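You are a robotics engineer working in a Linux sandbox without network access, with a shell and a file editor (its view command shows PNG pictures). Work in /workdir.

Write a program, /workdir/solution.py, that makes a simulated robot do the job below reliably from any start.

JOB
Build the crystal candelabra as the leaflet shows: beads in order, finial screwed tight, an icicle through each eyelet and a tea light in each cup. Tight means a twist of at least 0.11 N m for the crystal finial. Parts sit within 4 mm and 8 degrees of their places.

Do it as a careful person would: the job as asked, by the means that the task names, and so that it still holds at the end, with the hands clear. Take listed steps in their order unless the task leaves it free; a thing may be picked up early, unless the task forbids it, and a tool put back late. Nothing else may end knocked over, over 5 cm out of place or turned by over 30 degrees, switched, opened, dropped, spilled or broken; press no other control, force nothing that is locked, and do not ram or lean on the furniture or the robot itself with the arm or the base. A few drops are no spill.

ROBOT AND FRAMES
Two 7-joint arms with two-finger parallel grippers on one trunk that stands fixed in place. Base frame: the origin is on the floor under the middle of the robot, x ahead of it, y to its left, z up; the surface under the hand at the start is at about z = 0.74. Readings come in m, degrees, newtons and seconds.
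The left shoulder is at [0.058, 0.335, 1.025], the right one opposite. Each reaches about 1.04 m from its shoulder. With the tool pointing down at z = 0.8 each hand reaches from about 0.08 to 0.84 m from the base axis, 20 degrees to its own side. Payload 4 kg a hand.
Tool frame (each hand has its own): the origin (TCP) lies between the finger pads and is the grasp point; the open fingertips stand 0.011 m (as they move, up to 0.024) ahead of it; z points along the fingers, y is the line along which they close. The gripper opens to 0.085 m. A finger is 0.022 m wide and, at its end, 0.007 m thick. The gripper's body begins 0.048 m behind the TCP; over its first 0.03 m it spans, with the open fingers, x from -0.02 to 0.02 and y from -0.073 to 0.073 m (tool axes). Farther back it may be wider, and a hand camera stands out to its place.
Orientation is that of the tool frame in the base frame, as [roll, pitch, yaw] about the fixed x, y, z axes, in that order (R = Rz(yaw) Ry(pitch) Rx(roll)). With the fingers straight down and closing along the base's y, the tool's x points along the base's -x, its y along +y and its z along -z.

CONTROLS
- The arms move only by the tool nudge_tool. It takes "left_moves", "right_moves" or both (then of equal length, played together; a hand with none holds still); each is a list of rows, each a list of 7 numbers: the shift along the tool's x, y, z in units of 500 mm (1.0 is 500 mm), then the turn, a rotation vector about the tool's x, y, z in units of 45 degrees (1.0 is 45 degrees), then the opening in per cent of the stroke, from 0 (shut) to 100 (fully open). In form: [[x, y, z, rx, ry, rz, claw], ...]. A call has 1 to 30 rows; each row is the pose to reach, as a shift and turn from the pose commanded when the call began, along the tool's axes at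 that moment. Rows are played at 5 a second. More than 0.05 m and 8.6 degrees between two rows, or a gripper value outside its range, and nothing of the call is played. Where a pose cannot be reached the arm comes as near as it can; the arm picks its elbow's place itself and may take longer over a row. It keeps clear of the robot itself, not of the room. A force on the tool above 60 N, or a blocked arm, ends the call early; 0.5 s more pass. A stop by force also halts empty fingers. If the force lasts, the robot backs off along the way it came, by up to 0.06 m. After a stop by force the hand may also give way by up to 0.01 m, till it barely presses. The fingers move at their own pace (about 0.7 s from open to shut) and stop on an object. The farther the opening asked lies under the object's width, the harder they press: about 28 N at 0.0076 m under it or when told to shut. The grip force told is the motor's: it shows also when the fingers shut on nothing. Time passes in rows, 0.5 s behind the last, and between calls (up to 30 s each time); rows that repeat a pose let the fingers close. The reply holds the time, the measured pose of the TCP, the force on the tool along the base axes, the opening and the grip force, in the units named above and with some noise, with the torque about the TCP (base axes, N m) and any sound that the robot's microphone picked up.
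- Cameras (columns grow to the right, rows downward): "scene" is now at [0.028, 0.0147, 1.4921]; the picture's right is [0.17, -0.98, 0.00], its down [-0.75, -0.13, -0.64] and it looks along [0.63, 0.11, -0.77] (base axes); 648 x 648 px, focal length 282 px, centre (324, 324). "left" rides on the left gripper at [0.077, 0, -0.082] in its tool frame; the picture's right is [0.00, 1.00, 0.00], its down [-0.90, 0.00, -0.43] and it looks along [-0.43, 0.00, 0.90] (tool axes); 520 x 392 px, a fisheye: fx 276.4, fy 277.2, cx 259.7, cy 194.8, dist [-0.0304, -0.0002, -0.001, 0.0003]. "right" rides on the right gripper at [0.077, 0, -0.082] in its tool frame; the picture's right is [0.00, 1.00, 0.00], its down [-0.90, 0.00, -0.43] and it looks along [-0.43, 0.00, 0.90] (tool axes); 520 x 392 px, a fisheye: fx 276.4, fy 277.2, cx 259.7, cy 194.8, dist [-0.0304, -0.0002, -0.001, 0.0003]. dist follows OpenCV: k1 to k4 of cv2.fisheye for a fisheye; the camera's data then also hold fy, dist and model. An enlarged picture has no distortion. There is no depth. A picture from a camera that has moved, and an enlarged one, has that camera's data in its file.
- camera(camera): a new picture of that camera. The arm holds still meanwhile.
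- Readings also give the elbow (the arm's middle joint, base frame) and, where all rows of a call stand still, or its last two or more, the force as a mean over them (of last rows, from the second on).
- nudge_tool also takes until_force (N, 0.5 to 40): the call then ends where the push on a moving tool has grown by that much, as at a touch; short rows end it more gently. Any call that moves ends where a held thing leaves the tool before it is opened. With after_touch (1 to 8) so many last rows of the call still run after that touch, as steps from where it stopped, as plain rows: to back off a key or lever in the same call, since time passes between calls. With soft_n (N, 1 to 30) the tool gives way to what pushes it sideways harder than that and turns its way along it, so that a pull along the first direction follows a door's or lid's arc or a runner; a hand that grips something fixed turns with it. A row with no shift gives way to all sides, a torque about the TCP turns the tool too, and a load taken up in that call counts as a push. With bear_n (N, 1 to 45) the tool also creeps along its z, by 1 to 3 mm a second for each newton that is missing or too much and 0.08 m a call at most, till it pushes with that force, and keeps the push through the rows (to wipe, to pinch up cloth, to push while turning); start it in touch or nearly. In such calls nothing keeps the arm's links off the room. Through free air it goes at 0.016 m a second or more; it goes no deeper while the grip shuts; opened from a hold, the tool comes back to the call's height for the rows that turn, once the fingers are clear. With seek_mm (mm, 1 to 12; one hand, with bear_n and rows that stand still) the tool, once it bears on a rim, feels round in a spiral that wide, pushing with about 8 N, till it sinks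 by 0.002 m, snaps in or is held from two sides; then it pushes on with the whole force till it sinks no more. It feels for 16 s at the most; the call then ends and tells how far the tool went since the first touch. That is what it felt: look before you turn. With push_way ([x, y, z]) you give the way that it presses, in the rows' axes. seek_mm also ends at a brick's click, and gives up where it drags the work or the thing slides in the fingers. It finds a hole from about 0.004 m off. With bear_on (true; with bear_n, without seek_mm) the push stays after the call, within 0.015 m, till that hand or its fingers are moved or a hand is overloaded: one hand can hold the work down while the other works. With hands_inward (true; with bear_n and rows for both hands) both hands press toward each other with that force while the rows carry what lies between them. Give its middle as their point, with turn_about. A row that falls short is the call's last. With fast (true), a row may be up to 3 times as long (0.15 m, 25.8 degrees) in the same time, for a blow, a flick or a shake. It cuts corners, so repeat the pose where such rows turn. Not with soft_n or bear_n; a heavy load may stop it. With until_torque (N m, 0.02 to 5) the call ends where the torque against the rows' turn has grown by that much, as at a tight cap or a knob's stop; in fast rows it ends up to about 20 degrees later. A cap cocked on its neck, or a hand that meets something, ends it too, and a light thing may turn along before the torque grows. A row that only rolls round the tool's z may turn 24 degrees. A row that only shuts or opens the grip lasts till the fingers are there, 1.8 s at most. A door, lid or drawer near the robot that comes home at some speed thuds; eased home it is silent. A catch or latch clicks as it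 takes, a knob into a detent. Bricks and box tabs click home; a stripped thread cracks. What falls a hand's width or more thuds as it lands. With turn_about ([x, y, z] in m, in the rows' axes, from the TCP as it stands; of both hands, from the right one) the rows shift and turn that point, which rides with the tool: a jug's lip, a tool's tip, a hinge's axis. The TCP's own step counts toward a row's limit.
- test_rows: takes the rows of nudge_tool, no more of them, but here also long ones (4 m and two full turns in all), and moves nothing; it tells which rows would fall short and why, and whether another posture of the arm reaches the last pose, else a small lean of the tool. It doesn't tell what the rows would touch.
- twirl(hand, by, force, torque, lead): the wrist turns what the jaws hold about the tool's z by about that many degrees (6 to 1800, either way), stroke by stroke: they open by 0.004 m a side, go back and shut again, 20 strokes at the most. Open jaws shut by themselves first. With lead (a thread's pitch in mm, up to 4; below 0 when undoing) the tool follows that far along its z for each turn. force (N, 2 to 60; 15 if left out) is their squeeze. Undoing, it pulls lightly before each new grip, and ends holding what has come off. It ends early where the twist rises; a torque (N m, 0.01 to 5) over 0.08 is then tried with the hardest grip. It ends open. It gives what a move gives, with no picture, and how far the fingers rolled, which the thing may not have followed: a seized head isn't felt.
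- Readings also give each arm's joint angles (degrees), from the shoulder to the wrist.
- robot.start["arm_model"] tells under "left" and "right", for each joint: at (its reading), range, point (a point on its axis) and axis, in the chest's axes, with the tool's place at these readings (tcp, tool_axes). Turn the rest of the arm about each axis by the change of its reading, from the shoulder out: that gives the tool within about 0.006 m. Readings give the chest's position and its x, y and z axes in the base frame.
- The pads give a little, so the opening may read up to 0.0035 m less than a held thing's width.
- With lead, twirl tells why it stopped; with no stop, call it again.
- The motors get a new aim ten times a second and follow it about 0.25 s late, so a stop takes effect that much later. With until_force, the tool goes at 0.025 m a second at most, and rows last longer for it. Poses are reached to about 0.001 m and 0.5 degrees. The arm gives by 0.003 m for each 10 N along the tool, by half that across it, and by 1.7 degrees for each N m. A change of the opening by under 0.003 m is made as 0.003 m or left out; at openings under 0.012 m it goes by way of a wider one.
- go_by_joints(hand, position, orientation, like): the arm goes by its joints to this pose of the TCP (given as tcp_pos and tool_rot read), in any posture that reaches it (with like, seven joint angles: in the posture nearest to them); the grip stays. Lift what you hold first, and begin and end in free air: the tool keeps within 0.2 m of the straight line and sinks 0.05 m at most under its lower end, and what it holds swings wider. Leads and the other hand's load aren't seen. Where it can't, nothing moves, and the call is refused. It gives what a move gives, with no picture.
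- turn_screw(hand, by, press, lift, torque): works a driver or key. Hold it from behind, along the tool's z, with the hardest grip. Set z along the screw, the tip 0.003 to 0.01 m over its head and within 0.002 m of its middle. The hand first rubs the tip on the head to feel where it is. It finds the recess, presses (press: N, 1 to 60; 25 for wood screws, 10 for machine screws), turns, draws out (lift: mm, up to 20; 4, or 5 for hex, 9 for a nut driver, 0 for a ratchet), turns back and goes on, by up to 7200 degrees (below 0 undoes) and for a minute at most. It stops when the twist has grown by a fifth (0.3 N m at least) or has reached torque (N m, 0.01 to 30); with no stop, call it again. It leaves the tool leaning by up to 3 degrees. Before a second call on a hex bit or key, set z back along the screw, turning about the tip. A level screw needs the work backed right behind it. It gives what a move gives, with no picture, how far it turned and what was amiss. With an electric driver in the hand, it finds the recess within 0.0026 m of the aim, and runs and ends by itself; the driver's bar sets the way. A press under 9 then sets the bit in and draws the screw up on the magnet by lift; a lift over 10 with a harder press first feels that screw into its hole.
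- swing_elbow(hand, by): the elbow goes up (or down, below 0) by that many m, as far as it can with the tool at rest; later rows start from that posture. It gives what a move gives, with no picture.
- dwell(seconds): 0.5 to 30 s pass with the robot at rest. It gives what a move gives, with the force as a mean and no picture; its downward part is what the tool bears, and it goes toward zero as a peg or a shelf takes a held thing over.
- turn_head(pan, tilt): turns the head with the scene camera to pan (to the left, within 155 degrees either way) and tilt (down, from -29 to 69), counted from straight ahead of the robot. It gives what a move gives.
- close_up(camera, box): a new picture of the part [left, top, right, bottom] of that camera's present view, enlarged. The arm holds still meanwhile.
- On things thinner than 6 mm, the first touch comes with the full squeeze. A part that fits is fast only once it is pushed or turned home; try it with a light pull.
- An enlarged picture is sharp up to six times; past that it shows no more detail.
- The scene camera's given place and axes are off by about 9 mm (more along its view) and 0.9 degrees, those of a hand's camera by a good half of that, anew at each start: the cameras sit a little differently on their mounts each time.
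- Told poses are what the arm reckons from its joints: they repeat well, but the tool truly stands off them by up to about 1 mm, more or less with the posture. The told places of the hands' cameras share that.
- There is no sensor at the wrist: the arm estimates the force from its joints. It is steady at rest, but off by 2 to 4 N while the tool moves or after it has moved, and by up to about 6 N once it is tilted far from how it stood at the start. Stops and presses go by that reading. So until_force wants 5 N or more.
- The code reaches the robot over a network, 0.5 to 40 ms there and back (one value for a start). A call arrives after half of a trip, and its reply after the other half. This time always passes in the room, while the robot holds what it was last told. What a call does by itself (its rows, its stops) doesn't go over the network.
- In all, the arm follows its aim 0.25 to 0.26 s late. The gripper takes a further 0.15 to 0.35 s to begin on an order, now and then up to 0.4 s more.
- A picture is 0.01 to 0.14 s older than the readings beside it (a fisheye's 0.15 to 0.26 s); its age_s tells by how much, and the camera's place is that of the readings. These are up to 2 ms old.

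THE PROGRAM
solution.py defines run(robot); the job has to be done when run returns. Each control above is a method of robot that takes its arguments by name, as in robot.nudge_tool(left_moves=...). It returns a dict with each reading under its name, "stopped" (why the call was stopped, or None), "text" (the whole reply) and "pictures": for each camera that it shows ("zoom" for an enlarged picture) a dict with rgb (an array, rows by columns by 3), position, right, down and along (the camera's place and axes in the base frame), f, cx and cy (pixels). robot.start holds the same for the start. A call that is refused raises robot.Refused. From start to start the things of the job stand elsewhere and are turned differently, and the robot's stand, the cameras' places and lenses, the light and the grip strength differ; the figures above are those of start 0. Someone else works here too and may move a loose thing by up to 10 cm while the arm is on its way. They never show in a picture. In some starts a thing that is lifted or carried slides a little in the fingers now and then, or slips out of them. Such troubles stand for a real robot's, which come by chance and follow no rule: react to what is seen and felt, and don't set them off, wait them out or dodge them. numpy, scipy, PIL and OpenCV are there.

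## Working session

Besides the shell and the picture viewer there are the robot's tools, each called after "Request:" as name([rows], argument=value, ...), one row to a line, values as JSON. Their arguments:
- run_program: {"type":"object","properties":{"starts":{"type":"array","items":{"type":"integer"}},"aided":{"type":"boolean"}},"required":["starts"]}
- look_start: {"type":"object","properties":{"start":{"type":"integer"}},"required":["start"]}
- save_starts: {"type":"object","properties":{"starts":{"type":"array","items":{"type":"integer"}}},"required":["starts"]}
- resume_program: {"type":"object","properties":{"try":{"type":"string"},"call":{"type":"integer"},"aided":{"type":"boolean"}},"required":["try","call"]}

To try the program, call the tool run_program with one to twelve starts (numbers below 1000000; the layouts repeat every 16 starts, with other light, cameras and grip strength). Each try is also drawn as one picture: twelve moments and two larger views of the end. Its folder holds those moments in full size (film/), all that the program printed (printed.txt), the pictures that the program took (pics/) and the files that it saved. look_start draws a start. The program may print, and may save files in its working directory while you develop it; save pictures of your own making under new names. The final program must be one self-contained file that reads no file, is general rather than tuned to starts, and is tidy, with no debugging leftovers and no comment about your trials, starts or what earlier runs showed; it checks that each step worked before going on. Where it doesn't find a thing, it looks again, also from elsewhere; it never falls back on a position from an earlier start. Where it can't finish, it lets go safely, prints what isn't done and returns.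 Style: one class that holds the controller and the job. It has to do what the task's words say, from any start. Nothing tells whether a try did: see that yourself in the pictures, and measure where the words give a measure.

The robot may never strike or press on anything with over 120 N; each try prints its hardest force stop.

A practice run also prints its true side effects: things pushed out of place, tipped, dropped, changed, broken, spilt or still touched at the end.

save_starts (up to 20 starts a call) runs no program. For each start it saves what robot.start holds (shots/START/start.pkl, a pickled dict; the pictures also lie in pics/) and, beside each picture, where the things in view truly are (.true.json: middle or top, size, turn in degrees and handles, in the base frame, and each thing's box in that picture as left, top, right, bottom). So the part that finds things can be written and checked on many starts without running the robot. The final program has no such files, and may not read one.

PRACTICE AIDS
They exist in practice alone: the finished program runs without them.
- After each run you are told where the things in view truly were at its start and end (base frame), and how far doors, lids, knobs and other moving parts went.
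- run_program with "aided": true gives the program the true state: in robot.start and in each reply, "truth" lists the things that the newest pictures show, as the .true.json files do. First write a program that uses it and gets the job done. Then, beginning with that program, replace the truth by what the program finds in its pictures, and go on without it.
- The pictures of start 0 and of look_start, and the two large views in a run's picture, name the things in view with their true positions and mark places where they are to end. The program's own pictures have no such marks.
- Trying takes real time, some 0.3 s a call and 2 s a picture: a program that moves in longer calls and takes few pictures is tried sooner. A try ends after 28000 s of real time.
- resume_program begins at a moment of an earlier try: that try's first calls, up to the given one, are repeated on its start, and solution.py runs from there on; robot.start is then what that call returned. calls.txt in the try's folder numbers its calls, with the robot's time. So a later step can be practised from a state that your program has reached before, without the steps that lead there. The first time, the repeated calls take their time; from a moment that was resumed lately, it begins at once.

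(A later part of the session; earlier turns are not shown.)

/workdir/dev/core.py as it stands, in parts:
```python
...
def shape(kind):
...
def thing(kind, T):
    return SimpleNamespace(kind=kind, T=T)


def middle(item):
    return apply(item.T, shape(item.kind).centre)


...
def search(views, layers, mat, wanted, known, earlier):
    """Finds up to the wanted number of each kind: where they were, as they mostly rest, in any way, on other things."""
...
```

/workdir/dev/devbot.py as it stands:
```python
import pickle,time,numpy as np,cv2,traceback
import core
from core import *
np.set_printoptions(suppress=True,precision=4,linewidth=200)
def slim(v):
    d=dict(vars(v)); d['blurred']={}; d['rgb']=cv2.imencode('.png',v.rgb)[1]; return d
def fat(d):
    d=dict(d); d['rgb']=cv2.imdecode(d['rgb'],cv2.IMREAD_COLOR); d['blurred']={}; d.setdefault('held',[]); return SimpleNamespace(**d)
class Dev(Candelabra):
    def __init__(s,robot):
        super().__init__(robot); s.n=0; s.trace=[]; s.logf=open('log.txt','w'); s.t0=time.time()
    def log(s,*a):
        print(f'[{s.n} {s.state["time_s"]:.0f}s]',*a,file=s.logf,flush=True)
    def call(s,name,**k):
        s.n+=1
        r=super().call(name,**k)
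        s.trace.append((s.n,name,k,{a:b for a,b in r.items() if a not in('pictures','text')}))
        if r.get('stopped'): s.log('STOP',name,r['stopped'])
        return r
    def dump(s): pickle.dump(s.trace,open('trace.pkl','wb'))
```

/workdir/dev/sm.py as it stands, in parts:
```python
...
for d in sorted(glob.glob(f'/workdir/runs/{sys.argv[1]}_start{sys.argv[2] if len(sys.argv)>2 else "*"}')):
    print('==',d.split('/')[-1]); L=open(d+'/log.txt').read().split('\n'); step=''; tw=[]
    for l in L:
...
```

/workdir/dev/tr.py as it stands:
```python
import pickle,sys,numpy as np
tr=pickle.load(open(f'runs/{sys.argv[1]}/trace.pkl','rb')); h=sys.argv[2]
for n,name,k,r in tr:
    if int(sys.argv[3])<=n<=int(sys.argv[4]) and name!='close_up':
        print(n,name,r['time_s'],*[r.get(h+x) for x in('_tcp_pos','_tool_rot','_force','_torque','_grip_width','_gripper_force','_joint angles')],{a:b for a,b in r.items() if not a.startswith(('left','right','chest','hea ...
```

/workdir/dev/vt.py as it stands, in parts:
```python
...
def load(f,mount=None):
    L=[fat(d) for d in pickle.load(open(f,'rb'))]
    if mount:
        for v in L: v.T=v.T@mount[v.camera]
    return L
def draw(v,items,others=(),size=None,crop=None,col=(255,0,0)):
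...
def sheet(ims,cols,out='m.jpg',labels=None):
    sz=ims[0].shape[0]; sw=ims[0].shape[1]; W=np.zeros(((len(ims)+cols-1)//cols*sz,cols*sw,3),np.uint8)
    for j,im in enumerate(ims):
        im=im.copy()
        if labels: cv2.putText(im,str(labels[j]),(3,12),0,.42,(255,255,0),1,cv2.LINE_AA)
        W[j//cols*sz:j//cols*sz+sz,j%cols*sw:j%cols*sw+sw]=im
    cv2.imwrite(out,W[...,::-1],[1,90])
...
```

Request:
run_program(starts=[3,5,12,13,14,15])

```text
start 3: the program ran to its end; ended at 3123 s after 2636 calls; force stops 0; side effects: none; picture: runs/019_start3/film.png
truly, at the start (base frame, m): candelabra base middle [0.635, 0.001, 0.84], turned 84.0 degrees; silver stem foot middle [0.701, -0.116, 0.761], turned -91.0 degrees; teal crystal bead middle [0.477, 0.116, 0.762], turned -155.0 degrees; rhinestone spacer middle [0.729, 0.024, 0.753], turned -76.0 degrees; clear crystal ball middle [0.731, -0.181, 0.767], turned 150.0 degrees; rhinestone spacer middle [0.691, -0.273, 0.753], turned 169.0 degrees; candelabra crown middle [0.651, 0.395, 0.757], turned 87.0 degrees; teal crystal bead middle [0.455, -0.091, 0.762], turned -9.0 degrees; crystal peg cup middle [0.477, 0.028, 0.762], turned 20.0 degrees; gold tea light middle [0.423, 0.278, 0.764], turned -101.0 degrees; teal icicle middle [0.587, 0.204, 0.787], turned -91.0 degrees; crystal peg cup middle [0.622, -0.179, 0.765], turned -72.0 degrees; gold tea light middle [0.426, 0.467, 0.764], turned 116.0 degrees; teal icicle middle [0.629, 0.203, 0.787], turned -91.0 degrees; crystal peg cup middle [0.446, -0.212, 0.765], turned -27.0 degrees; gold tea light middle [0.522, 0.189, 0.767], turned 66.0 degrees
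truly, at the end (base frame, m): candelabra base middle [0.635, 0.001, 0.84], turned 84.0 degrees; silver stem foot middle [0.635, 0.001, 0.774], turned -92.0 degrees; teal crystal bead middle [0.635, 0.001, 0.801], turned -167.0 degrees; rhinestone spacer middle [0.635, 0.001, 0.868], turned -81.0 degrees; clear crystal ball middle [0.636, 0.001, 0.844], turned 162.0 degrees; rhinestone spacer middle [0.635, 0.002, 0.82], turned -158.0 degrees; candelabra crown middle [0.636, 0.001, 0.882], turned 85.0 degrees; teal crystal bead middle [0.636, 0.001, 0.905], turned -102.0 degrees; crystal peg cup middle [0.477, 0.028, 0.762], turned 20.0 degrees; gold tea light middle [0.422, 0.278, 0.764], turned -101.0 degrees; teal icicle middle [0.587, 0.204, 0.787], turned -91.0 degrees; crystal peg cup middle [0.665, -0.163, 0.762], turned 38.0 degrees; gold tea light middle [0.425, 0.467, 0.764], turned 116.0 degrees; teal icicle middle [0.629, 0.203, 0.787], turned -91.0 degrees; crystal peg cup middle [0.446, -0.212, 0.765], turned -27.0 degrees; gold tea light middle [0.522, 0.189, 0.767], turned 66.0 degrees
built 7 calls 2636

start 5: the program ran to its end; ended at 1193 s after 1399 calls; force stops 0; side effects: none; picture: runs/019_start5/film.png
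truly, at the start (base frame, m): candelabra base middle [0.636, -0.022, 0.84], turned -84.0 degrees; silver stem foot middle [0.742, -0.048, 0.761], turned 98.0 degrees; teal crystal bead middle [0.445, -0.238, 0.762], turned -6.0 degrees; rhinestone spacer middle [0.737, 0.017, 0.753], turned -119.0 degrees; clear crystal ball middle [0.685, -0.267, 0.767], turned -166.0 degrees; rhinestone spacer middle [0.708, -0.387, 0.753], turned -14.0 degrees; candelabra crown middle [0.628, 0.242, 0.757], turned -86.0 degrees; teal crystal bead middle [0.434, -0.028, 0.762], turned 171.0 degrees; crystal peg cup middle [0.489, -0.382, 0.765], turned -41.0 degrees; gold tea light middle [0.446, 0.203, 0.767], turned -60.0 degrees; teal icicle middle [0.574, 0.096, 0.787], turned -86.0 degrees; crystal peg cup middle [0.583, -0.203, 0.762], turned -166.0 degrees; gold tea light middle [0.41, 0.322, 0.767], turned 174.0 degrees; teal icicle middle [0.616, 0.099, 0.787], turned -86.0 degrees; crystal peg cup middle [0.444, -0.14, 0.765], turned -11.0 degrees; gold tea light middle [0.479, 0.367, 0.765], turned -163.0 degrees
truly, at the end (base frame, m): candelabra base middle [0.636, -0.022, 0.84], turned -84.0 degrees; silver stem foot middle [0.637, -0.023, 0.774], turned 142.0 degrees; teal crystal bead middle [0.636, -0.022, 0.905], turned 119.0 degrees; rhinestone spacer middle [0.636, -0.022, 0.868], turned -121.0 degrees; clear crystal ball middle [0.636, -0.022, 0.844], turned -172.0 degrees; rhinestone spacer middle [0.637, -0.022, 0.82], turned 30.0 degrees; candelabra crown middle [0.636, -0.022, 0.882], turned -84.0 degrees; teal crystal bead middle [0.636, -0.023, 0.801], turned -172.0 degrees; crystal peg cup middle [0.489, -0.382, 0.765], turned -41.0 degrees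; gold tea light middle [0.446, 0.203, 0.767], turned -60.0 degrees; teal icicle middle [0.574, 0.096, 0.787], turned -86.0 degrees; crystal peg cup middle [0.583, -0.203, 0.762], turned -166.0 degrees; gold tea light middle [0.41, 0.322, 0.767], turned 174.0 degrees; teal icicle middle [0.616, 0.099, 0.787], turned -86.0 degrees; crystal peg cup middle [0.444, -0.14, 0.765], turned -11.0 degrees; gold tea light middle [0.479, 0.367, 0.765], turned -163.0 degrees
built 7 calls 1399

start 12: the program ran to its end; ended at 1605 s after 1236 calls; force stops 0; side effects: none; picture: runs/019_start12/film.png
truly, at the start (base frame, m): candelabra base middle [0.6, -0.011, 0.84], turned -99.0 degrees; silver stem foot middle [0.726, -0.045, 0.761], turned 58.0 degrees; teal crystal bead middle [0.576, -0.107, 0.762], turned -13.0 degrees; rhinestone spacer middle [0.718, -0.108, 0.753], turned -94.0 degrees; clear crystal ball middle [0.68, -0.303, 0.767], turned -129.0 degrees; rhinestone spacer middle [0.596, -0.213, 0.753], turned -136.0 degrees; candelabra crown middle [0.723, 0.3, 0.757], turned 88.0 degrees; teal crystal bead middle [0.412, -0.225, 0.762], turned 166.0 degrees; crystal peg cup middle [0.475, -0.016, 0.765], turned 147.0 degrees; gold tea light middle [0.616, 0.169, 0.767], turned -89.0 degrees; teal icicle middle [0.59, 0.105, 0.787], turned -99.0 degrees; crystal peg cup middle [0.398, -0.105, 0.757], turned -6.0 degrees; gold tea light middle [0.452, 0.278, 0.765], turned -142.0 degrees; teal icicle middle [0.631, 0.098, 0.787], turned -99.0 degrees; crystal peg cup middle [0.588, -0.401, 0.757], turned -11.0 degrees; gold tea light middle [0.473, 0.194, 0.767], turned -176.0 degrees
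truly, at the end (base frame, m): candelabra base middle [0.601, -0.012, 0.84], turned -99.0 degrees; silver stem foot middle [0.601, -0.013, 0.774], turned 74.0 degrees; teal crystal bead middle [0.6, -0.012, 0.801], turned -10.0 degrees; rhinestone spacer middle [0.6, -0.012, 0.868], turned -117.0 degrees; clear crystal ball middle [0.6, -0.012, 0.844], turned -92.0 degrees; rhinestone spacer middle [0.601, -0.011, 0.82], turned -134.0 degrees; candelabra crown middle [0.601, -0.012, 0.882], turned 81.0 degrees; teal crystal bead middle [0.601, -0.011, 0.905], turned -87.0 degrees; crystal peg cup middle [0.613, 0.065, 0.893], turned 167.0 degrees; gold tea light middle [0.613, 0.065, 0.92], turned -99.0 degrees; teal icicle middle [0.556, 0.051, 0.865], turned -120.0 degrees; crystal peg cup middle [0.677, -0.025, 0.893], turned 112.0 degrees; gold tea light middle [0.588, -0.089, 0.92], turned -50.0 degrees; teal icicle middle [0.646, -0.075, 0.865], turned -49.0 degrees; crystal peg cup middle [0.523, 0.001, 0.893], turned 43.0 degrees; gold tea light middle [0.678, -0.025, 0.92], turned 113.0 degrees
built 20 calls 1236

start 13: the program ran to its end; ended at 2818 s after 4092 calls; force stops 0; side effects: cb bead0 on the floor; picture: runs/019_start13/film.png
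truly, at the start (base frame, m): candelabra base middle [0.628, -0.047, 0.84], turned -103.0 degrees; silver stem foot middle [0.718, -0.252, 0.761], turned -58.0 degrees; teal crystal bead middle [0.503, 0.006, 0.762], turned 2.0 degrees; rhinestone spacer middle [0.705, -0.161, 0.753], turned -153.0 degrees; clear crystal ball middle [0.68, -0.398, 0.767], turned 13.0 degrees; rhinestone spacer middle [0.605, -0.415, 0.753], turned 29.0 degrees; candelabra crown middle [0.72, 0.3, 0.757], turned 106.0 degrees; teal crystal bead middle [0.586, -0.304, 0.762], turned -103.0 degrees; crystal peg cup middle [0.417, -0.174, 0.765], turned -76.0 degrees; gold tea light middle [0.548, 0.375, 0.764], turned -89.0 degrees; teal icicle middle [0.625, 0.069, 0.787], turned -103.0 degrees; crystal peg cup middle [0.519, -0.277, 0.765], turned -121.0 degrees; gold tea light middle [0.552, 0.278, 0.767], turned 83.0 degrees; teal icicle middle [0.666, 0.06, 0.787], turned -103.0 degrees; crystal peg cup middle [0.47, -0.052, 0.765], turned -126.0 degrees; gold tea light middle [0.55, 0.156, 0.767], turned -103.0 degrees
truly, at the end (base frame, m): candelabra base middle [0.628, -0.047, 0.84], turned -103.0 degrees; silver stem foot middle [0.627, -0.047, 0.774], turned -15.0 degrees; teal crystal bead middle [0.138, -0.265, 0.014], turned 11.0 degrees; rhinestone spacer middle [0.628, -0.047, 0.868], turned -138.0 degrees; clear crystal ball middle [0.627, -0.047, 0.844], turned 36.0 degrees; rhinestone spacer middle [0.628, -0.047, 0.82], turned 68.0 degrees; candelabra crown middle [0.627, -0.047, 0.882], turned 167.0 degrees; teal crystal bead middle [0.627, -0.048, 0.801], turned -53.0 degrees; crystal peg cup middle [0.417, -0.174, 0.765], turned -76.0 degrees; gold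 tea light middle [0.548, 0.375, 0.764], turned -89.0 degrees; teal icicle middle [0.625, 0.069, 0.787], turned -103.0 degrees; crystal peg cup middle [0.519, -0.277, 0.765], turned -121.0 degrees; gold tea light middle [0.552, 0.278, 0.767], turned 83.0 degrees; teal icicle middle [0.666, 0.06, 0.787], turned -103.0 degrees; crystal peg cup middle [0.47, -0.052, 0.765], turned -126.0 degrees; gold tea light middle [0.55, 0.156, 0.767], turned -103.0 degrees
built 6 calls 4092

start 14: the program ran to its end; ended at 1439 s after 1086 calls; force stops 0; side effects: none; picture: runs/019_start14/film.png
truly, at the start (base frame, m): candelabra base middle [0.523, 0.026, 0.84], turned -97.0 degrees; silver stem foot middle [0.632, 0.036, 0.761], turned -15.0 degrees; teal crystal bead middle [0.539, -0.073, 0.762], turned -81.0 degrees; rhinestone spacer middle [0.653, -0.113, 0.75], turned -91.0 degrees; clear crystal ball middle [0.679, -0.269, 0.759], turned -122.0 degrees; rhinestone spacer middle [0.545, -0.365, 0.751], turned 97.0 degrees; candelabra crown middle [0.566, 0.343, 0.757], turned 85.0 degrees; teal crystal bead middle [0.337, -0.215, 0.762], turned -35.0 degrees; crystal peg cup middle [0.359, 0.079, 0.765], turned -97.0 degrees; gold tea light middle [0.407, 0.366, 0.767], turned -114.0 degrees; teal icicle middle [0.51, 0.142, 0.787], turned -97.0 degrees; crystal peg cup middle [0.452, -0.093, 0.765], turned 161.0 degrees; gold tea light middle [0.348, 0.164, 0.765], turned 125.0 degrees; teal icicle middle [0.551, 0.136, 0.787], turned -97.0 degrees; crystal peg cup middle [0.492, -0.231, 0.765], turned -136.0 degrees; gold tea light middle [0.453, 0.495, 0.759], turned -105.0 degrees
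truly, at the end (base frame, m): candelabra base middle [0.523, 0.026, 0.84], turned -97.0 degrees; silver stem foot middle [0.523, 0.027, 0.774], turned 22.0 degrees; teal crystal bead middle [0.523, 0.026, 0.801], turned -52.0 degrees; rhinestone spacer middle [0.522, 0.026, 0.82], turned -130.0 degrees; clear crystal ball middle [0.522, 0.026, 0.844], turned -97.0 degrees; rhinestone spacer middle [0.522, 0.026, 0.868], turned 150.0 degrees; candelabra crown middle [0.523, 0.026, 0.882], turned 82.0 degrees; teal crystal bead middle [0.523, 0.027, 0.905], turned -80.0 degrees; crystal peg cup middle [0.6, 0.016, 0.893], turned -99.0 degrees; gold tea light middle [0.512, -0.051, 0.92], turned -141.0 degrees; teal icicle middle [0.571, -0.035, 0.865], turned -104.0 degrees; crystal peg cup middle [0.512, -0.051, 0.893], turned -170.0 degrees; gold tea light middle [0.445, 0.037, 0.92], turned 82.0 degrees; teal icicle middle [0.461, -0.021, 0.865], turned -122.0 degrees; crystal peg cup middle [0.446, 0.036, 0.893], turned -97.0 degrees; gold tea light middle [0.533, 0.104, 0.92], turned -146.0 degrees
built 20 calls 1086

start 15: the program ran to its end; ended at 1472 s after 1114 calls; force stops 0; side effects: none; picture: runs/019_start15/film.png
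truly, at the start (base frame, m): candelabra base middle [0.575, -0.054, 0.84], turned -98.0 degrees; silver stem foot middle [0.677, -0.129, 0.761], turned -49.0 degrees; teal crystal bead middle [0.367, -0.269, 0.762], turned -106.0 degrees; rhinestone spacer middle [0.721, -0.055, 0.751], turned -4.0 degrees; clear crystal ball middle [0.66, -0.379, 0.767], turned 126.0 degrees; rhinestone spacer middle [0.366, -0.346, 0.753], turned -148.0 degrees; candelabra crown middle [0.683, 0.176, 0.757], turned -96.0 degrees; teal crystal bead middle [0.647, -0.444, 0.762], turned 132.0 degrees; crystal peg cup middle [0.453, -0.454, 0.754], turned -64.0 degrees; gold tea light middle [0.418, 0.189, 0.765], turned 22.0 degrees; teal icicle middle [0.563, 0.062, 0.787], turned -98.0 degrees; crystal peg cup middle [0.376, -0.383, 0.765], turned 18.0 degrees; gold tea light middle [0.523, 0.165, 0.767], turned -6.0 degrees; teal icicle middle [0.605, 0.056, 0.787], turned -98.0 degrees; crystal peg cup middle [0.502, -0.313, 0.765], turned -79.0 degrees; gold tea light middle [0.519, 0.275, 0.767], turned -52.0 degrees
truly, at the end (base frame, m): candelabra base middle [0.575, -0.054, 0.84], turned -98.0 degrees; silver stem foot middle [0.575, -0.055, 0.774], turned -26.0 degrees; teal crystal bead middle [0.575, -0.054, 0.905], turned -160.0 degrees; rhinestone spacer middle [0.576, -0.054, 0.82], turned -46.0 degrees; clear crystal ball middle [0.576, -0.054, 0.844], turned 163.0 degrees; rhinestone spacer middle [0.575, -0.054, 0.868], turned -97.0 degrees; candelabra crown middle [0.575, -0.054, 0.882], turned -99.0 degrees; teal crystal bead middle [0.575, -0.054, 0.801], turned 160.0 degrees; crystal peg cup middle [0.563, -0.131, 0.893], turned 111.0 degrees; gold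 tea light middle [0.563, -0.132, 0.92], turned 112.0 degrees; teal icicle middle [0.637, -0.008, 0.865], turned -115.0 degrees; crystal peg cup middle [0.498, -0.042, 0.893], turned 96.0 degrees; gold tea light middle [0.587, 0.023, 0.92], turned -6.0 degrees; teal icicle middle [0.512, -0.101, 0.865], turned -110.0 degrees; crystal peg cup middle [0.652, -0.066, 0.893], turned -43.0 degrees; gold tea light middle [0.497, -0.042, 0.92], turned -78.0 degrees
built 20 calls 1114
```

```bash
cd /workdir && for s in 3 5; do python dev/sm.py 019 $s | cut -c1-170; done
```

```text
== 019_start3
8 finial | [320 378s] take cup [ 0.624 -0.178 0.766] tilt 0 aside right 0 0.2
8 finial | [337 408s] take cup [ 0.667 -0.165 0.766] tilt 0 aside right 0 0.1
8 finial | [354 437s] take cup [ 0.666 -0.164 0.766] tilt 0 aside right 0 0.1
8 finial | [371 467s] take cup [ 0.667 -0.165 0.766] tilt 0 aside right 0 0.1
8 finial | [388 496s] take cup [ 0.667 -0.164 0.766] tilt 0 aside right 0 0.1
8 finial | [405 525s] take cup [ 0.666 -0.165 0.766] tilt 0 aside right 0 0.1
8 finial | [422 554s] T: no finial could be picked up
8 finial | [524 616s] take cup [ 0.669 -0.165 0.766] tilt 0 aside right 0 0.4
8 finial | [544 660s] take cup [ 0.667 -0.165 0.766] tilt 0 aside right 0 0.1
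8 finial | [561 688s] take cup [ 0.666 -0.164 0.766] tilt 0 aside right 0 0.1
8 finial | [578 718s] take cup [ 0.667 -0.165 0.766] tilt 0 aside right 0 0.1
8 finial | [595 746s] take cup [ 0.667 -0.165 0.766] tilt 0 aside right 0 0.1
8 finial | [612 774s] take cup [ 0.667 -0.165 0.766] tilt 0 aside right 0 0.1
8 finial | [629 804s] T: no finial could be picked up
8 finial | [743 872s] take cup [ 0.668 -0.165 0.766] tilt 0 aside right 0 0.4
8 finial | [762 913s] take cup [ 0.666 -0.164 0.766] tilt 0 aside right 0 0.1
8 finial | [779 943s] take cup [ 0.666 -0.164 0.766] tilt 0 aside right 0 0.1
8 finial | [796 972s] take cup [ 0.667 -0.164 0.766] tilt 0 aside right 0 0.1
8 finial | [813 1000s] take cup [ 0.667 -0.164 0.766] tilt 0 aside right 0 0.1
8 finial | [830 1029s] take cup [ 0.666 -0.164 0.766] tilt 0 aside right 0 0.1
8 finial | [847 1058s] T: no finial could be picked up
8 finial | [955 1118s] take cup [ 0.668 -0.164 0.766] tilt 0 aside right 0 0.4
8 finial | [974 1159s] take cup [ 0.666 -0.165 0.766] tilt 0 aside right 0 0.1
8 finial | [991 1188s] take cup [ 0.666 -0.165 0.766] tilt 0 aside right 0 0.1
8 finial | [1008 1217s] take cup [ 0.666 -0.165 0.766] tilt 0 aside right 0 0.1
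8 finial | [1025 1246s] take cup [ 0.666 -0.164 0.766] tilt 0 aside right 0 0.1
8 finial | [1042 1276s] take cup [ 0.666 -0.165 0.766] tilt 0 aside right 0 0.1
8 finial | [1059 1304s] T: no finial could be picked up
8 finial | [1160 1367s] take cup [ 0.669 -0.164 0.766] tilt 0 aside right 0 0.4
8 finial | [1179 1410s] take cup [ 0.667 -0.165 0.766] tilt 0 aside right 0 0.1
8 finial | [1196 1439s] take cup [ 0.666 -0.165 0.766] tilt 0 aside right 0 0.2
8 finial | [1213 1468s] take cup [ 0.668 -0.166 0.766] tilt 0 aside right 0 0.1
8 finial | [1230 1497s] take cup [ 0.666 -0.165 0.766] tilt 0 aside right 0 0.1
8 finial | [1247 1526s] take cup [ 0.666 -0.164 0.766] tilt 0 aside right 0 0.1
8 finial | [1264 1555s] T: no finial could be picked up
8 finial | [1376 1618s] take cup [ 0.668 -0.164 0.766] tilt 0 aside right 0 0.4
8 finial | [1395 1660s] take cup [ 0.667 -0.165 0.766] tilt 0 aside right 0 0.1
8 finial | [1412 1689s] take cup [ 0.667 -0.165 0.766] tilt 0 aside right 0 0.1
8 finial | [1429 1719s] take cup [ 0.667 -0.165 0.766] tilt 0 aside right 0 0.1
8 finial | [1446 1749s] take cup [ 0.667 -0.165 0.766] tilt 0 aside right 0 0.1
8 finial | [1463 1778s] take cup [ 0.666 -0.165 0.766] tilt 0 aside right 0 0.1
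8 finial | [1480 1807s] T: no finial could be picked up
8 finial | [1590 1868s] take cup [ 0.668 -0.163 0.766] tilt 0 aside right 0 0.4
8 finial | [1609 1911s] take cup [ 0.667 -0.165 0.766] tilt 0 aside right 0 0.1
8 finial | [1626 1941s] take cup [ 0.666 -0.164 0.766] tilt 0 aside right 0 0.1
8 finial | [1643 1970s] take cup [ 0.667 -0.165 0.766] tilt 0 aside right 0 0.1
8 finial | [1660 1998s] take cup [ 0.667 -0.164 0.766] tilt 0 aside right 0 0.1
8 finial | [1677 2026s] take cup [ 0.666 -0.164 0.766] tilt 0 aside right 0 0.1
8 finial | [1694 2055s] T: no finial could be picked up
8 finial | [1798 2121s] take cup [ 0.669 -0.164 0.766] tilt 0 aside right 0 0.4
8 finial | [1817 2162s] take cup [ 0.667 -0.165 0.766] tilt 0 aside right 0 0.1
8 finial | [1834 2190s] take cup [ 0.667 -0.165 0.766] tilt 0 aside right 0 0.1
8 finial | [1851 2219s] take cup [ 0.667 -0.164 0.766] tilt 0 aside right 0 0.1
8 finial | [1868 2248s] take cup [ 0.666 -0.165 0.766] tilt 0 aside right 0 0.1
8 finial | [1885 2277s] take cup [ 0.667 -0.165 0.766] tilt 0 aside right 0 0.1
8 finial | [1902 2306s] T: no finial could be picked up
8 finial | [2016 2373s] take cup [ 0.668 -0.165 0.766] tilt 0 aside right 0 0.4
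8 finial | [2035 2414s] take cup [ 0.666 -0.165 0.766] tilt 0 aside right 0 0.1
8 finial | [2052 2444s] take cup [ 0.666 -0.165 0.766] tilt 0 aside right 0 0.1
8 finial | [2069 2474s] take cup [ 0.667 -0.165 0.766] tilt 0 aside right 0 0.1
8 finial | [2084 2500s]  lower left 10.5 off [ 0.3 -0.2] [0.9, -0.9, 2.1]
8 finial | [2084 2500s] T: the spot for the cup is not free
8 finial | [2195 2565s] take cup [ 0.669 -0.165 0.766] tilt 0 aside right 0 0.4
8 finial | [2214 2611s] take cup [ 0.666 -0.165 0.766] tilt 0 aside right 0 0.1
8 finial | [2231 2641s] take cup [ 0.666 -0.165 0.766] tilt 0 aside right 0 0.1
8 finial | [2248 2671s] take cup [ 0.666 -0.165 0.766] tilt 0 aside right 0 0.1
8 finial | [2265 2701s] take cup [ 0.666 -0.164 0.766] tilt 0 aside right 0 0.1
8 finial | [2282 2731s] take cup [ 0.667 -0.165 0.766] tilt 0 aside right 0 0.1
8 finial | [2299 2760s] T: no finial could be picked up
8 finial | [2400 2822s] take cup [ 0.669 -0.164 0.766] tilt 0 aside right 0 0.4
8 finial | [2419 2865s] take cup [ 0.666 -0.165 0.766] tilt 0 aside right 0 0.1
8 finial | [2436 2895s] take cup [ 0.667 -0.165 0.766] tilt 0 aside right 0 0.1
8 finial | [2453 2925s] take cup [ 0.667 -0.165 0.766] tilt 0 aside right 0 0.1
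8 finial | [2470 2954s] take cup [ 0.667 -0.165 0.766] tilt 0 aside right 0 0.1
8 finial | [2487 2984s] take cup [ 0.666 -0.165 0.766] tilt 0 aside right 0 0.1
8 finial | [2504 3014s] T: no finial could be picked up
8 finial | [2620 3084s] take cup [ 0.668 -0.164 0.766] tilt 0 aside right 0 0.4
8 finial | [2632 3118s] T: the cup slipped out
8 finial | [2636 3123s] PRINT Not done: finial, icicle, icicle, icicle, icicle, cup, cup, cup, cup, light, light, light, light, tightening the finial
== 019_start5
8 finial | [299 380s] T: the finial cannot be reached
8 finial | [387 432s] T: the finial cannot be reached
8 finial | [492 511s] T: the finial cannot be reached
8 finial | [592 582s] T: the finial cannot be reached
8 finial | [683 654s] T: the finial cannot be reached
8 finial | [790 731s] T: the finial cannot be reached
8 finial | [894 802s] T: the finial cannot be reached
8 finial | [986 873s] T: the finial cannot be reached
8 finial | [1095 956s] T: the finial cannot be reached
8 finial | [1200 1031s] T: the finial cannot be reached
8 finial | [1292 1101s] T: the finial cannot be reached
8 finial | [1398 1177s] T: the finial cannot be reached
8 finial | [1399 1193s] PRINT Not done: finial, icicle, icicle, icicle, icicle, cup, cup, cup, cup, light, light, light, light, tightening the finial
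```

```bash
cd /workdir && for s in 12 14 15; do python dev/sm.py 019 $s | cut -c1-150; done;  python dev/sm.py 019 13 | cut -c1-150 | head -12
```

```text
== 019_start12
5 spacer | [256 298s] fit check_grip spacer 0.82 n167 d[ 0.1 0.8 -0.4] w[ 0.2 7. -0. ]
8 finial | [363 473s] fit take finial 0.40 n103 d[ 0.4 -1.3 -0. ] w[ 0. -0. -0.5]
8 finial | [374 487s] fit check_grip finial 0.43 n105 d[1.1 0.4 0.2] w[-0.1 3.9 0. ]
8 finial | [375 487s] T: row 1 steps farther than a row can; nothing moved
8 finial | [493 591s] fit take finial 0.41 n105 d[0.2 0.1 0. ] w[0. 0. 1.]
8 finial | [503 605s] fit check_grip finial 0.43 n106 d[ 0.7 0.5 -0.1] w[ 0. 3.5 -0. ]
8 finial | [504 605s] T: row 1 steps farther than a row can; nothing moved
8 finial | [632 711s] fit take finial 0.44 n99 d[ 0.9 -0.7 0. ] w[ 0. 0. -0.2]
8 finial | [643 726s] fit check_grip finial 0.67 n125 d[-0.6 0.8 -1.5] w[-0.6 10. 0.1]
8 finial | [644 726s] T: row 1 steps farther than a row can; nothing moved
20 light | [1236 1605s] PRINT The candelabra is built.
  twist 0.05 [(2145, 0.06), (2160, 0.1), (2175, 0.15), (2190, 0.29)]
== 019_start14
4 ball | [216 238s] fit measure ball 0.39 n280 d[0.1 0.7 0.7] w[-1. -1.3 0.6]
5 spacer | [242 276s] fit measure spacer 0.49 n397 d[-1.1 0.5 -5.7] w[17.2 5.5 0.7]
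5 spacer | [245 282s] fit take spacer 0.41 n214 d[-0.2 0.1 0. ] w[ 0. -0. 0.1]
5 spacer | [257 300s] fit check_grip spacer 0.59 n176 d[-1.5 1. -1.2] w[ -0.3 -11.5 -0. ]
5 spacer | [258 300s] T: row 1 steps farther than a row can; nothing moved
5 spacer | [261 309s] STOP nudge_tool stopped in row 13 (right hand): the force on the tool changed by as much as was asked; the commanded pose now li
7 bead | [445 501s] fit take bead 0.04 n111 d[ 4.5 -0.3 -0. ] w[ 0. 0. -0.]
7 bead | [445 501s] T: the bead is not where it was
20 light | [1086 1439s] PRINT The candelabra is built.
  twist 0.04 [(2145, 0.03), (2160, 0.06), (2175, 0.16), (2190, 0.3)]
== 019_start15
1 foot | [149 131s] STOP nudge_tool stopped in row 19 (right hand): the force on the tool changed by as much as was asked; the commanded pose now lies
3 spacer | [203 216s]  lower left 2.5 off [ 0. -0.] [2.1, -1.3, 4.5]
5 spacer | [252 287s] fit find_seat base 0.40 n189 d[-0.2 -0.3 1. ] w[-0. -0. -0.]
8 finial | [381 491s] fit take finial 0.41 n103 d[ 0.1 -1.5 -0. ] w[ 0. 0. -0.1]
8 finial | [391 505s] fit check_grip finial 0.58 n118 d[-0.7 1.1 -1.2] w[-0.2 9.7 0. ]
8 finial | [392 505s] T: row 1 steps farther than a row can; nothing moved
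8 finial | [511 613s] fit check_grip finial 0.64 n114 d[-0.5 0.6 -1.1] w[-0.5 8.9 0.1]
8 finial | [512 613s] T: row 1 steps farther than a row can; nothing moved
8 finial | [636 712s] fit take finial 0.39 n99 d[ 1.1 -0.7 -0. ] w[-0. 0. 0.2]
8 finial | [647 726s] fit check_grip finial 0.47 n101 d[-0.4 0.3 -0.5] w[0.2 7.9 0. ]
9 icicle | [816 1033s]  lower left 3.0 off [-0.1  0.7] [-0.3, -1.4, 5.9]
9 icicle | [825 1045s] STOP nudge_tool stopped in row 19 (right hand): the force on the tool changed by as much as was asked; the commanded pose now l
9 icicle | [825 1045s]  lower left 2.2 off [-0.7  0.5] [-0.7, -1.2, 1.2]
15 cup | [977 1281s] STOP nudge_tool stopped in row 12 (right hand): the force on the tool changed by as much as was asked; the commanded pose now lie
16 cup | [988 1294s] fit measure cup 0.38 n813 d[ 0.1 0.1 -1.2] w[ 0.1 0.5 -0.6]
20 light | [1114 1472s] PRINT The candelabra is built.
  twist 0.04 [(2145, 0.02), (2160, 0.04), (2175, 0.13), (2190, 0.24)]
== 019_start13
2 bead | [159 136s] T: the right hand did not arrive (stopped in row 1 (right hand): the held thing left the tool)
2 bead | [160 137s] HEARD thud, thud
[257 196s] wor missing {'bead': 1}
[372 267s] wor missing {'bead': 1}
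[480 331s] wor missing {'bead': 1}
6 crown | [615 544s] STOP nudge_tool stopped in row 22 (left hand): the force on the tool changed by as much as was asked; the commanded pose now lies
7 bead | [621 550s] T: no bead was found
[713 599s] wor missing {'bead': 1}
[824 669s] wor missing {'bead': 1}
[931 735s] wor missing {'bead': 1}
7 bead | [931 735s] T: no bead was found
```

```bash
cd /workdir && sed -n '/STEP 2/,/refit/p' runs/019_start13/log.txt | head -9 | cut -c1-150; python dev/tr.py 019_start13 right 153 161 | cut -c1-200; python dev/tr.py 018_start3 right 155 159 | cut -c1-200;  python dev/tr.py 018_start3 right 510 513 | cut -c1-200; python dev/tr.py 018_start3 right 635 639 | cut -c1-200; grep -h -A4 "STEP 2 " runs/01[589]*/log.txt | grep took | cut -c1-100; grep -h "slipped out\|left the tool" runs/01[589]*/log.txt | grep -c STOP; grep -c " took pitch" runs/01[589]*/log.txt | tr '\n' ' ' | sed 's#runs/##g;s#/log.txt##g'
```

```text
[145 113s] STEP 2 bead real 280 cpu 20
[145 113s] take bead [0.504 0.007 0.762] tilt 0 seat right 24 1.9
[152 124s]   fit measure bead 0.78 n219 d[-0.9 -0.8 -0.2] w[ 0.  -0.3 -0. ]
[155 129s]   fit take bead 0.86 n106 d[0.2 0.3 0. ] w[ 0. -0.  0.]
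[158 135s]  took pitch 24 lift -3.5 lean 24,24 drop 10 w 0.0308 F 1.6
[159 136s] STOP nudge_tool stopped in row 1 (right hand): the held thing left the tool; the commanded pose is now the measured one
[159 136s] PRINT Looking again: the right hand did not arrive (stopped in row 1 (right hand): the held thing left the tool; the commanded pose is now 
[160 137s] HEARD thud, thud
[257 196s]   fit refit base 0.64 n2492 d[ 0.3 -0.8  0.1] w[-0.  0.  0.]
153 nudge_tool 125.9 [0.4834, 0.0362, 0.8518] [180.0, -24.1, -57.2] [0.6, -1.0, 0.9] [0.25, 0.18, 0.06] 0.0467 0.2 [59.0, 49.9, 12.0, 71.6, 14.9, 67.4, -114.5] {}
154 nudge_tool 129.3 [0.4959, 0.0162, 0.7955] [179.9, -24.1, -56.6] [-0.7, -0.7, 1.7] [0.19, 0.01, 0.14] 0.0467 0.1 [57.4, 53.6, 12.5, 76.0, 15.3, 59.0, -114.8] {}
156 nudge_tool 131.2 [0.4962, 0.0161, 0.7763] [-179.8, -23.7, -57.2] [-1.1, -1.8, -0.2] [0.24, -0.13, 0.16] 0.0467 0.0 [56.5, 55.1, 11.2, 76.4, 16.3, 57.0, -116.5] {}
157 nudge_tool 133.3 [0.4961, 0.0161, 0.7765] [-179.8, -23.7, -57.2] [-1.1, -1.8, -0.2] [0.24, -0.14, 0.16] 0.0327 19.8 [56.5, 55.1, 11.2, 76.4, 16.2, 57.0, -116.5] {}
158 nudge_tool 135.0 [0.4829, 0.0364, 0.8518] [-179.9, -23.7, -57.2] [-0.4, -1.5, -0.1] [0.19, 0.05, 0.18] 0.0308 1.6 [58.5, 49.7, 11.2, 71.8, 15.3, 67.2, -114.8] {}
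159 nudge_tool 135.6 [0.4833, 0.0368, 0.8598] [-179.7, -23.7, -57.3] [-0.4, -1.2, 0.6] [0.15, -0.01, -0.03] 0.0265 0.1 [58.5, 49.1, 11.2, 71.5, 15.3, 68.0, -114.5] {'stopped': 'stopped in row 1 (right
160 nudge_tool 137.1 [0.4832, 0.0365, 0.86] [-179.8, -23.7, -57.2] [-0.4, -1.4, 0.6] [0.23, -0.02, 0.08] 0.0351 0.0 [58.5, 49.1, 11.2, 71.4, 15.2, 68.1, -114.5] {'heard': 'thud, thud'}
161 nudge_tool 138.8 [0.4692, 0.0571, 0.9349] [-179.8, -23.7, -57.2] [-1.2, -3.1, 0.2] [0.44, -0.1, 0.17] 0.0351 0.1 [60.4, 45.6, 11.3, 63.6, 14.5, 79.6, -112.7] {}
155 nudge_tool 141.6 [0.4678, 0.1223, 0.7762] [-179.8, -23.8, -32.4] [-2.1, 0.9, -1.3] [0.04, -0.19, 0.03] 0.0469 0.0 [71.3, 58.3, 23.6, 71.9, 5.0, 52.2, -93.7] {}
156 nudge_tool 143.8 [0.4678, 0.1225, 0.7764] [-179.7, -23.8, -32.4] [-2.1, 0.9, -1.3] [0.04, -0.18, 0.03] 0.0327 24.3 [71.3, 58.3, 23.6, 71.9, 5.0, 52.2, -93.7] {}
157 nudge_tool 145.5 [0.4463, 0.1352, 0.8516] [-179.8, -23.9, -32.3] [1.3, -0.5, -1.4] [-0.02, 0.06, -0.04] 0.0307 1.8 [73.8, 52.2, 24.3, 69.3, 5.6, 61.3, -93.3] {}
158 nudge_tool 146.1 [0.4466, 0.1355, 0.8596] [-179.6, -23.8, -32.4] [0.4, 0.1, -1.0] [-0.06, -0.11, -0.05] 0.0261 0.1 [73.7, 51.6, 24.3, 68.9, 5.6, 62.1, -93.1] {'stopped': 'stopped in row 1 (right h
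159 nudge_tool 147.6 [0.4466, 0.1355, 0.8595] [-179.6, -23.8, -32.4] [0.9, -0.1, -1.5] [-0.01, -0.04, 0.01] 0.0347 0.1 [73.7, 51.6, 24.3, 68.9, 5.6, 62.1, -93.1] {}
510 nudge_tool 468.6 [0.6916, -0.2722, 0.773] [-179.8, -0.4, -106.0] [0.0, -0.5, -0.3] [0.26, -0.01, 0.2] 0.0419 0.1 [17.5, 61.1, 28.6, 61.6, -27.5, 63.4, -95.6] {}
511 nudge_tool 470.9 [0.6917, -0.2722, 0.7732] [-179.8, -0.4, -106.0] [-0.1, -0.4, -0.3] [0.26, 0.01, 0.21] 0.0271 24.4 [17.5, 61.1, 28.6, 61.6, -27.5, 63.4, -95.7] {}
512 nudge_tool 472.7 [0.6914, -0.2718, 0.8533] [-179.6, -0.4, -106.0] [-0.2, 0.6, -0.3] [-0.11, -0.01, -0.05] 0.0205 0.0 [17.7, 55.5, 30.0, 57.9, -25.2, 72.1, -97.4] {'stopped': 'stopped in row 6 (rig
513 nudge_tool 474.1 [0.6914, -0.2718, 0.8534] [-179.6, -0.4, -106.0] [-0.2, 0.7, -0.2] [-0.13, 0.0, -0.05] 0.0304 0.1 [17.7, 55.5, 30.0, 57.9, -25.2, 72.1, -97.4] {}
635 nudge_tool 594.3 [0.7288, -0.1794, 0.7822] [-179.8, -11.9, -33.3] [0.1, -0.7, -1.3] [0.2, -0.08, -0.01] 0.0568 0.0 [22.6, 60.5, 14.5, 58.4, -4.6, 54.0, -47.1] {}
636 nudge_tool 595.8 [0.7288, -0.1795, 0.7821] [-179.8, -11.9, -33.3] [0.0, -0.7, -1.4] [0.2, -0.09, 0.0] 0.0439 32.5 [22.6, 60.5, 14.5, 58.4, -4.6, 54.0, -47.1] {}
637 nudge_tool 597.5 [0.7178, -0.1723, 0.8601] [-179.9, -11.8, -33.3] [-0.7, 2.2, -1.9] [-0.2, -0.08, -0.11] 0.0439 32.8 [23.8, 54.1, 15.1, 57.0, -3.8, 62.0, -47.3] {}
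638 nudge_tool 599.7 [0.6507, -0.0869, 0.9692] [-179.9, -11.7, -19.6] [-0.5, 0.4, -0.7] [-0.04, -0.12, 0.11] 0.038 0.1 [31.8, 42.7, 12.3, 59.0, -0.5, 70.3, -42.8] {'stopped': 'stopped in row 8 (right 
639 nudge_tool 601.2 [0.6507, -0.0872, 0.9688] [180.0, -11.6, -19.7] [-0.6, 0.2, -0.4] [-0.03, -0.1, 0.14] 0.0469 0.0 [31.8, 42.8, 12.3, 59.0, -0.5, 70.4, -42.8] {}
[155 161s]  took pitch 24 lift -3.5 lean 24,24 drop 10 w 0.0333 F 16.7
[156 172s]  took pitch 24 lift -3.5 lean 24,24 drop 10 w 0.0332 F 21.0
[157 172s]  took pitch 24 lift -3.5 lean 24,24 drop 10 w 0.034 F 27.2
[266 275s]  took pitch 24 lift -3.5 lean 24,24 drop 10 w 0.0323 F 18.9
[159 158s]  took pitch 24 lift -3.5 lean 24,24 drop 10 w 0.0341 F 21.4
[152 138s]  took pitch 24 lift -3.5 lean 24,24 drop 10 w 0.0333 F 22.2
[157 146s]  took pitch 24 lift -3.5 lean 24,24 drop 10 w 0.0307 F 1.8
[486 428s]  took pitch 24 lift -3.5 lean 24,24 drop 10 w 0.0323 F 24.8
[240 231s]  took pitch 24 lift -3.5 lean 24,24 drop 10 w 0.0333 F 19.4
[150 137s]  took pitch 24 lift -3.5 lean 24,24 drop 10 w 0.0337 F 18.8
[241 220s]  took pitch 24 lift -3.5 lean 24,24 drop 10 w 0.034 F 40.7
[171 173s]  took pitch 24 lift -3.5 lean 24,24 drop 10 w 0.0329 F 20.7
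[158 135s]  took pitch 24 lift -3.5 lean 24,24 drop 10 w 0.0308 F 1.6
[498 367s]  took pitch 24 lift -3.5 lean 24,24 drop 10 w 0.0327 F 19.8
[165 160s]  took pitch 24 lift -3.5 lean 24,24 drop 10 w 0.034 F 20.7
[167 157s]  took pitch 24 lift -3.5 lean 24,24 drop 10 w 0.0331 F 18.8
[171 152s]  took pitch 24 lift -3.5 lean 24,24 drop 10 w 0.0333 F 32.8
[157 153s]  took pitch 24 lift -3.5 lean 24,24 drop 10 w 0.0327 F 19.6
9
015_start0:23 015_start1:12 015_start11:9 015_start4:5 018_start12:12 018_start2:15 018_start3:6 018_start5:6 018_start7:16 018_start9:14 019_start12:25 019_start13:7 019_start14:22 019_start15:25 019_start3:71 019_start5:7 
```

```bash
cd /workdir && grep -A7 "^\[2069 2474s\] take\|^\[2620 3084s\] take" runs/019_start3/log.txt | cut -c1-130; python - <<'E'
import re,glob
for f in sorted(glob.glob('/workdir/runs/01[589]*/log.txt')):
    for l in open(f):
        m=re.search(r'fit check_grip (\w+) ([\d.]+) n(\d+) d\[(.*?)\] w\[(.*?)\]',l)
        if m and (max(abs(float(x)) for x in m[4].split())>2.2 or float(m[2])<.4): print(f[14:-8],l.strip())
E
cat > dev/pk.py <<'E'
# python dev/pk.py run from to : redraw saved fits larger
from vt import *
import glob
ims=[];lab=[]
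for a in sys.argv[1:]:
  run,lo,hi=a.split(':')
  for f in sorted(glob.glob(f'/workdir/runs/{run}/s[0-9]*.pkl')):
    for p in pickle.load(open(f,'rb')):
        if int(lo)<=p['n']<=int(hi) and p['who']!='refit':
            it=thing(p['kind'],p['res']); near=p['k'].get('near')
            for v in p['views']: ims.append(draw(fat(v),[it],[thing(*o) for o in p['others']],size=300,crop=near or (middle(it),shape(it.kind).radius*1.15+.008))); lab.append(f"{run[9:]} {p['n']} {p['who']}")
sheet(ims,6,'m.jpg',lab)
E
python dev/pk.py 019_start3:2076:2084 019_start12:355:374 019_start14:242:257
```

```text
[2069 2474s] take cup [ 0.667 -0.165  0.766] tilt 0 aside right 0 0.1
[2073 2479s]   fit measure cup 0.77 n699 d[ 0.2 -0.  -1.1] w[0.3 0.1 2.8]
[2076 2486s]   fit take cup 0.81 n364 d[-0.4 -0.2  0. ] w[ 0.  -0.  -0.3]
[2079 2492s]  took pitch 0 lift 0 lean 0,0 drop 0 w 0.0449 F 24.8
[2082 2496s]   fit check_grip cup 0.82 n316 d[ 0.1  0.2 -0.3] w[ 0.9 -0.1 -0. ]
[2082 2496s]   fit check_grip cup 0.68 n315 d[ 0.3  0.2 -0.1] w[ 0.7 -3.5  0. ] slid
[2084 2500s] STOP nudge_tool stopped in row 5 (right hand): the force on the tool changed by as much as was asked; the commanded p
[2084 2500s]  lower left 10.5 off [ 0.3 -0.2] [0.9, -0.9, 2.1]
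--
[2620 3084s] take cup [ 0.668 -0.164  0.766] tilt 0 aside right 0 0.4
[2626 3105s]   fit measure cup 0.78 n668 d[-1.5 -0.4 -1.2] w[ 0.3 -0.2 -0.9]
[2629 3112s]   fit take cup 0.75 n363 d[-0.4  0.1  0.1] w[ 0.  -0.  -0.4]
[2632 3118s] STOP nudge_tool stopped in row 6 (right hand): the held thing left the tool; the commanded pose is now the measured o
[2632 3118s] PRINT Looking again: the cup slipped out
[2636 3123s] PRINT Not done: finial, icicle, icicle, icicle, icicle, cup, cup, cup, cup, light, light, light, light, tightening th
018_start12 [138 115s]   fit check_grip foot 0.59 n124 d[ 1.6  0.9 -2.7] w[ 0.1  2.3 -0.2] slid
018_start2 [591 827s]   fit check_grip icicle 0.51 n69 d[ 2.4  0.4 -0.9] w[-0.2  3.8 -0. ] slid
018_start7 [517 761s]   fit check_grip icicle 0.66 n80 d[ 2.8  0.3 -0.6] w[0.2 5.6 0. ] slid
018_start7 [542 801s]   fit check_grip icicle 0.65 n88 d[ 2.4  0.7 -1.8] w[-0.2  2.8  0. ] slid
018_start7 [566 838s]   fit check_grip icicle 0.67 n83 d[ 2.3  0.9 -2.2] w[-0.3  2.2 -0. ] slid
018_start7 [590 874s]   fit check_grip icicle 0.31 n39 d[-0.1  0.1 -0.1] w[0.1 0.7 0. ]
018_start7 [590 874s]   fit check_grip icicle 0.27 n45 d[ 0.2  0.1 -0.1] w[0.1 1.3 0. ] slid
018_start9 [272 268s]   fit check_grip spacer 0.84 n177 d[-1.5  0.7  2.5] w[-0. -0.  0.] slid
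018_start9 [342 385s]   fit check_grip finial 0.74 n38 d[-1.3  0.4  3.7] w[0.  0.8 0. ] slid
018_start9 [627 876s]   fit check_grip icicle 0.60 n75 d[ 3.1  0.3 -0.6] w[ 0.1  6.1 -0. ] slid
019_start12 [503 605s]   fit check_grip finial 0.76 n104 d[ 1.2  0.9 -4.7] w[ 0.4  8.7 -0. ] slid
019_start12 [643 726s]   fit check_grip finial 0.74 n127 d[ 0.   1.  -2.6] w[-0.1 10.3  0. ] slid
019_start12 [946 1161s]   fit check_grip icicle 0.67 n71 d[ 2.6 -0.  -1.4] w[0.  1.8 0. ] slid
019_start12 [970 1197s]   fit check_grip icicle 0.56 n69 d[ 2.5  0.3 -0.4] w[-0.1  5.  -0. ] slid
019_start14 [257 300s]   fit check_grip spacer 0.69 n172 d[-3.8  0.7  1. ] w[ -0.5 -18.9  -0.1] slid
019_start15 [146 120s]   fit check_grip foot 0.64 n168 d[ 1.7  0.7 -2.5] w[ 0.3  2.4 -0.3] slid
019_start15 [511 613s]   fit check_grip finial 0.73 n115 d[ 0.2  0.9 -2.7] w[ 0.3  9.4 -0. ] slid
019_start15 [814 1028s]   fit check_grip icicle 0.52 n79 d[ 2.4  0.2 -0.3] w[ 0.5  5.3 -0. ] slid
019_start15 [873 1119s]   fit check_grip icicle 0.67 n83 d[ 2.8  0.4 -2.2] w[-0.2  3.2 -0. ] slid
019_start15 [897 1157s]   fit check_grip icicle 0.64 n36 d[ 2.5  0.2 -1.1] w[0.1 2.7 0. ] slid
019_start15 [1005 1318s]   fit check_grip cup 0.40 n287 d[ 0.8  0.4 -2.5] w[ 0.7  6.1 -0.9] slid
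019_start3 [1881 2270s]   fit check_grip cup 0.77 n316 d[0.5 0.3 2.9] w[ 0.9  0.4 -0. ]
019_start3 [1881 2270s]   fit check_grip cup 0.63 n316 d[0.4 0.2 3.4] w[ 0.7 -3.2  0.1] slid
019_start5 [136 114s]   fit check_grip foot 0.60 n127 d[ 2.3  0.9 -2.3] w[0.  3.7 0. ] slid
```

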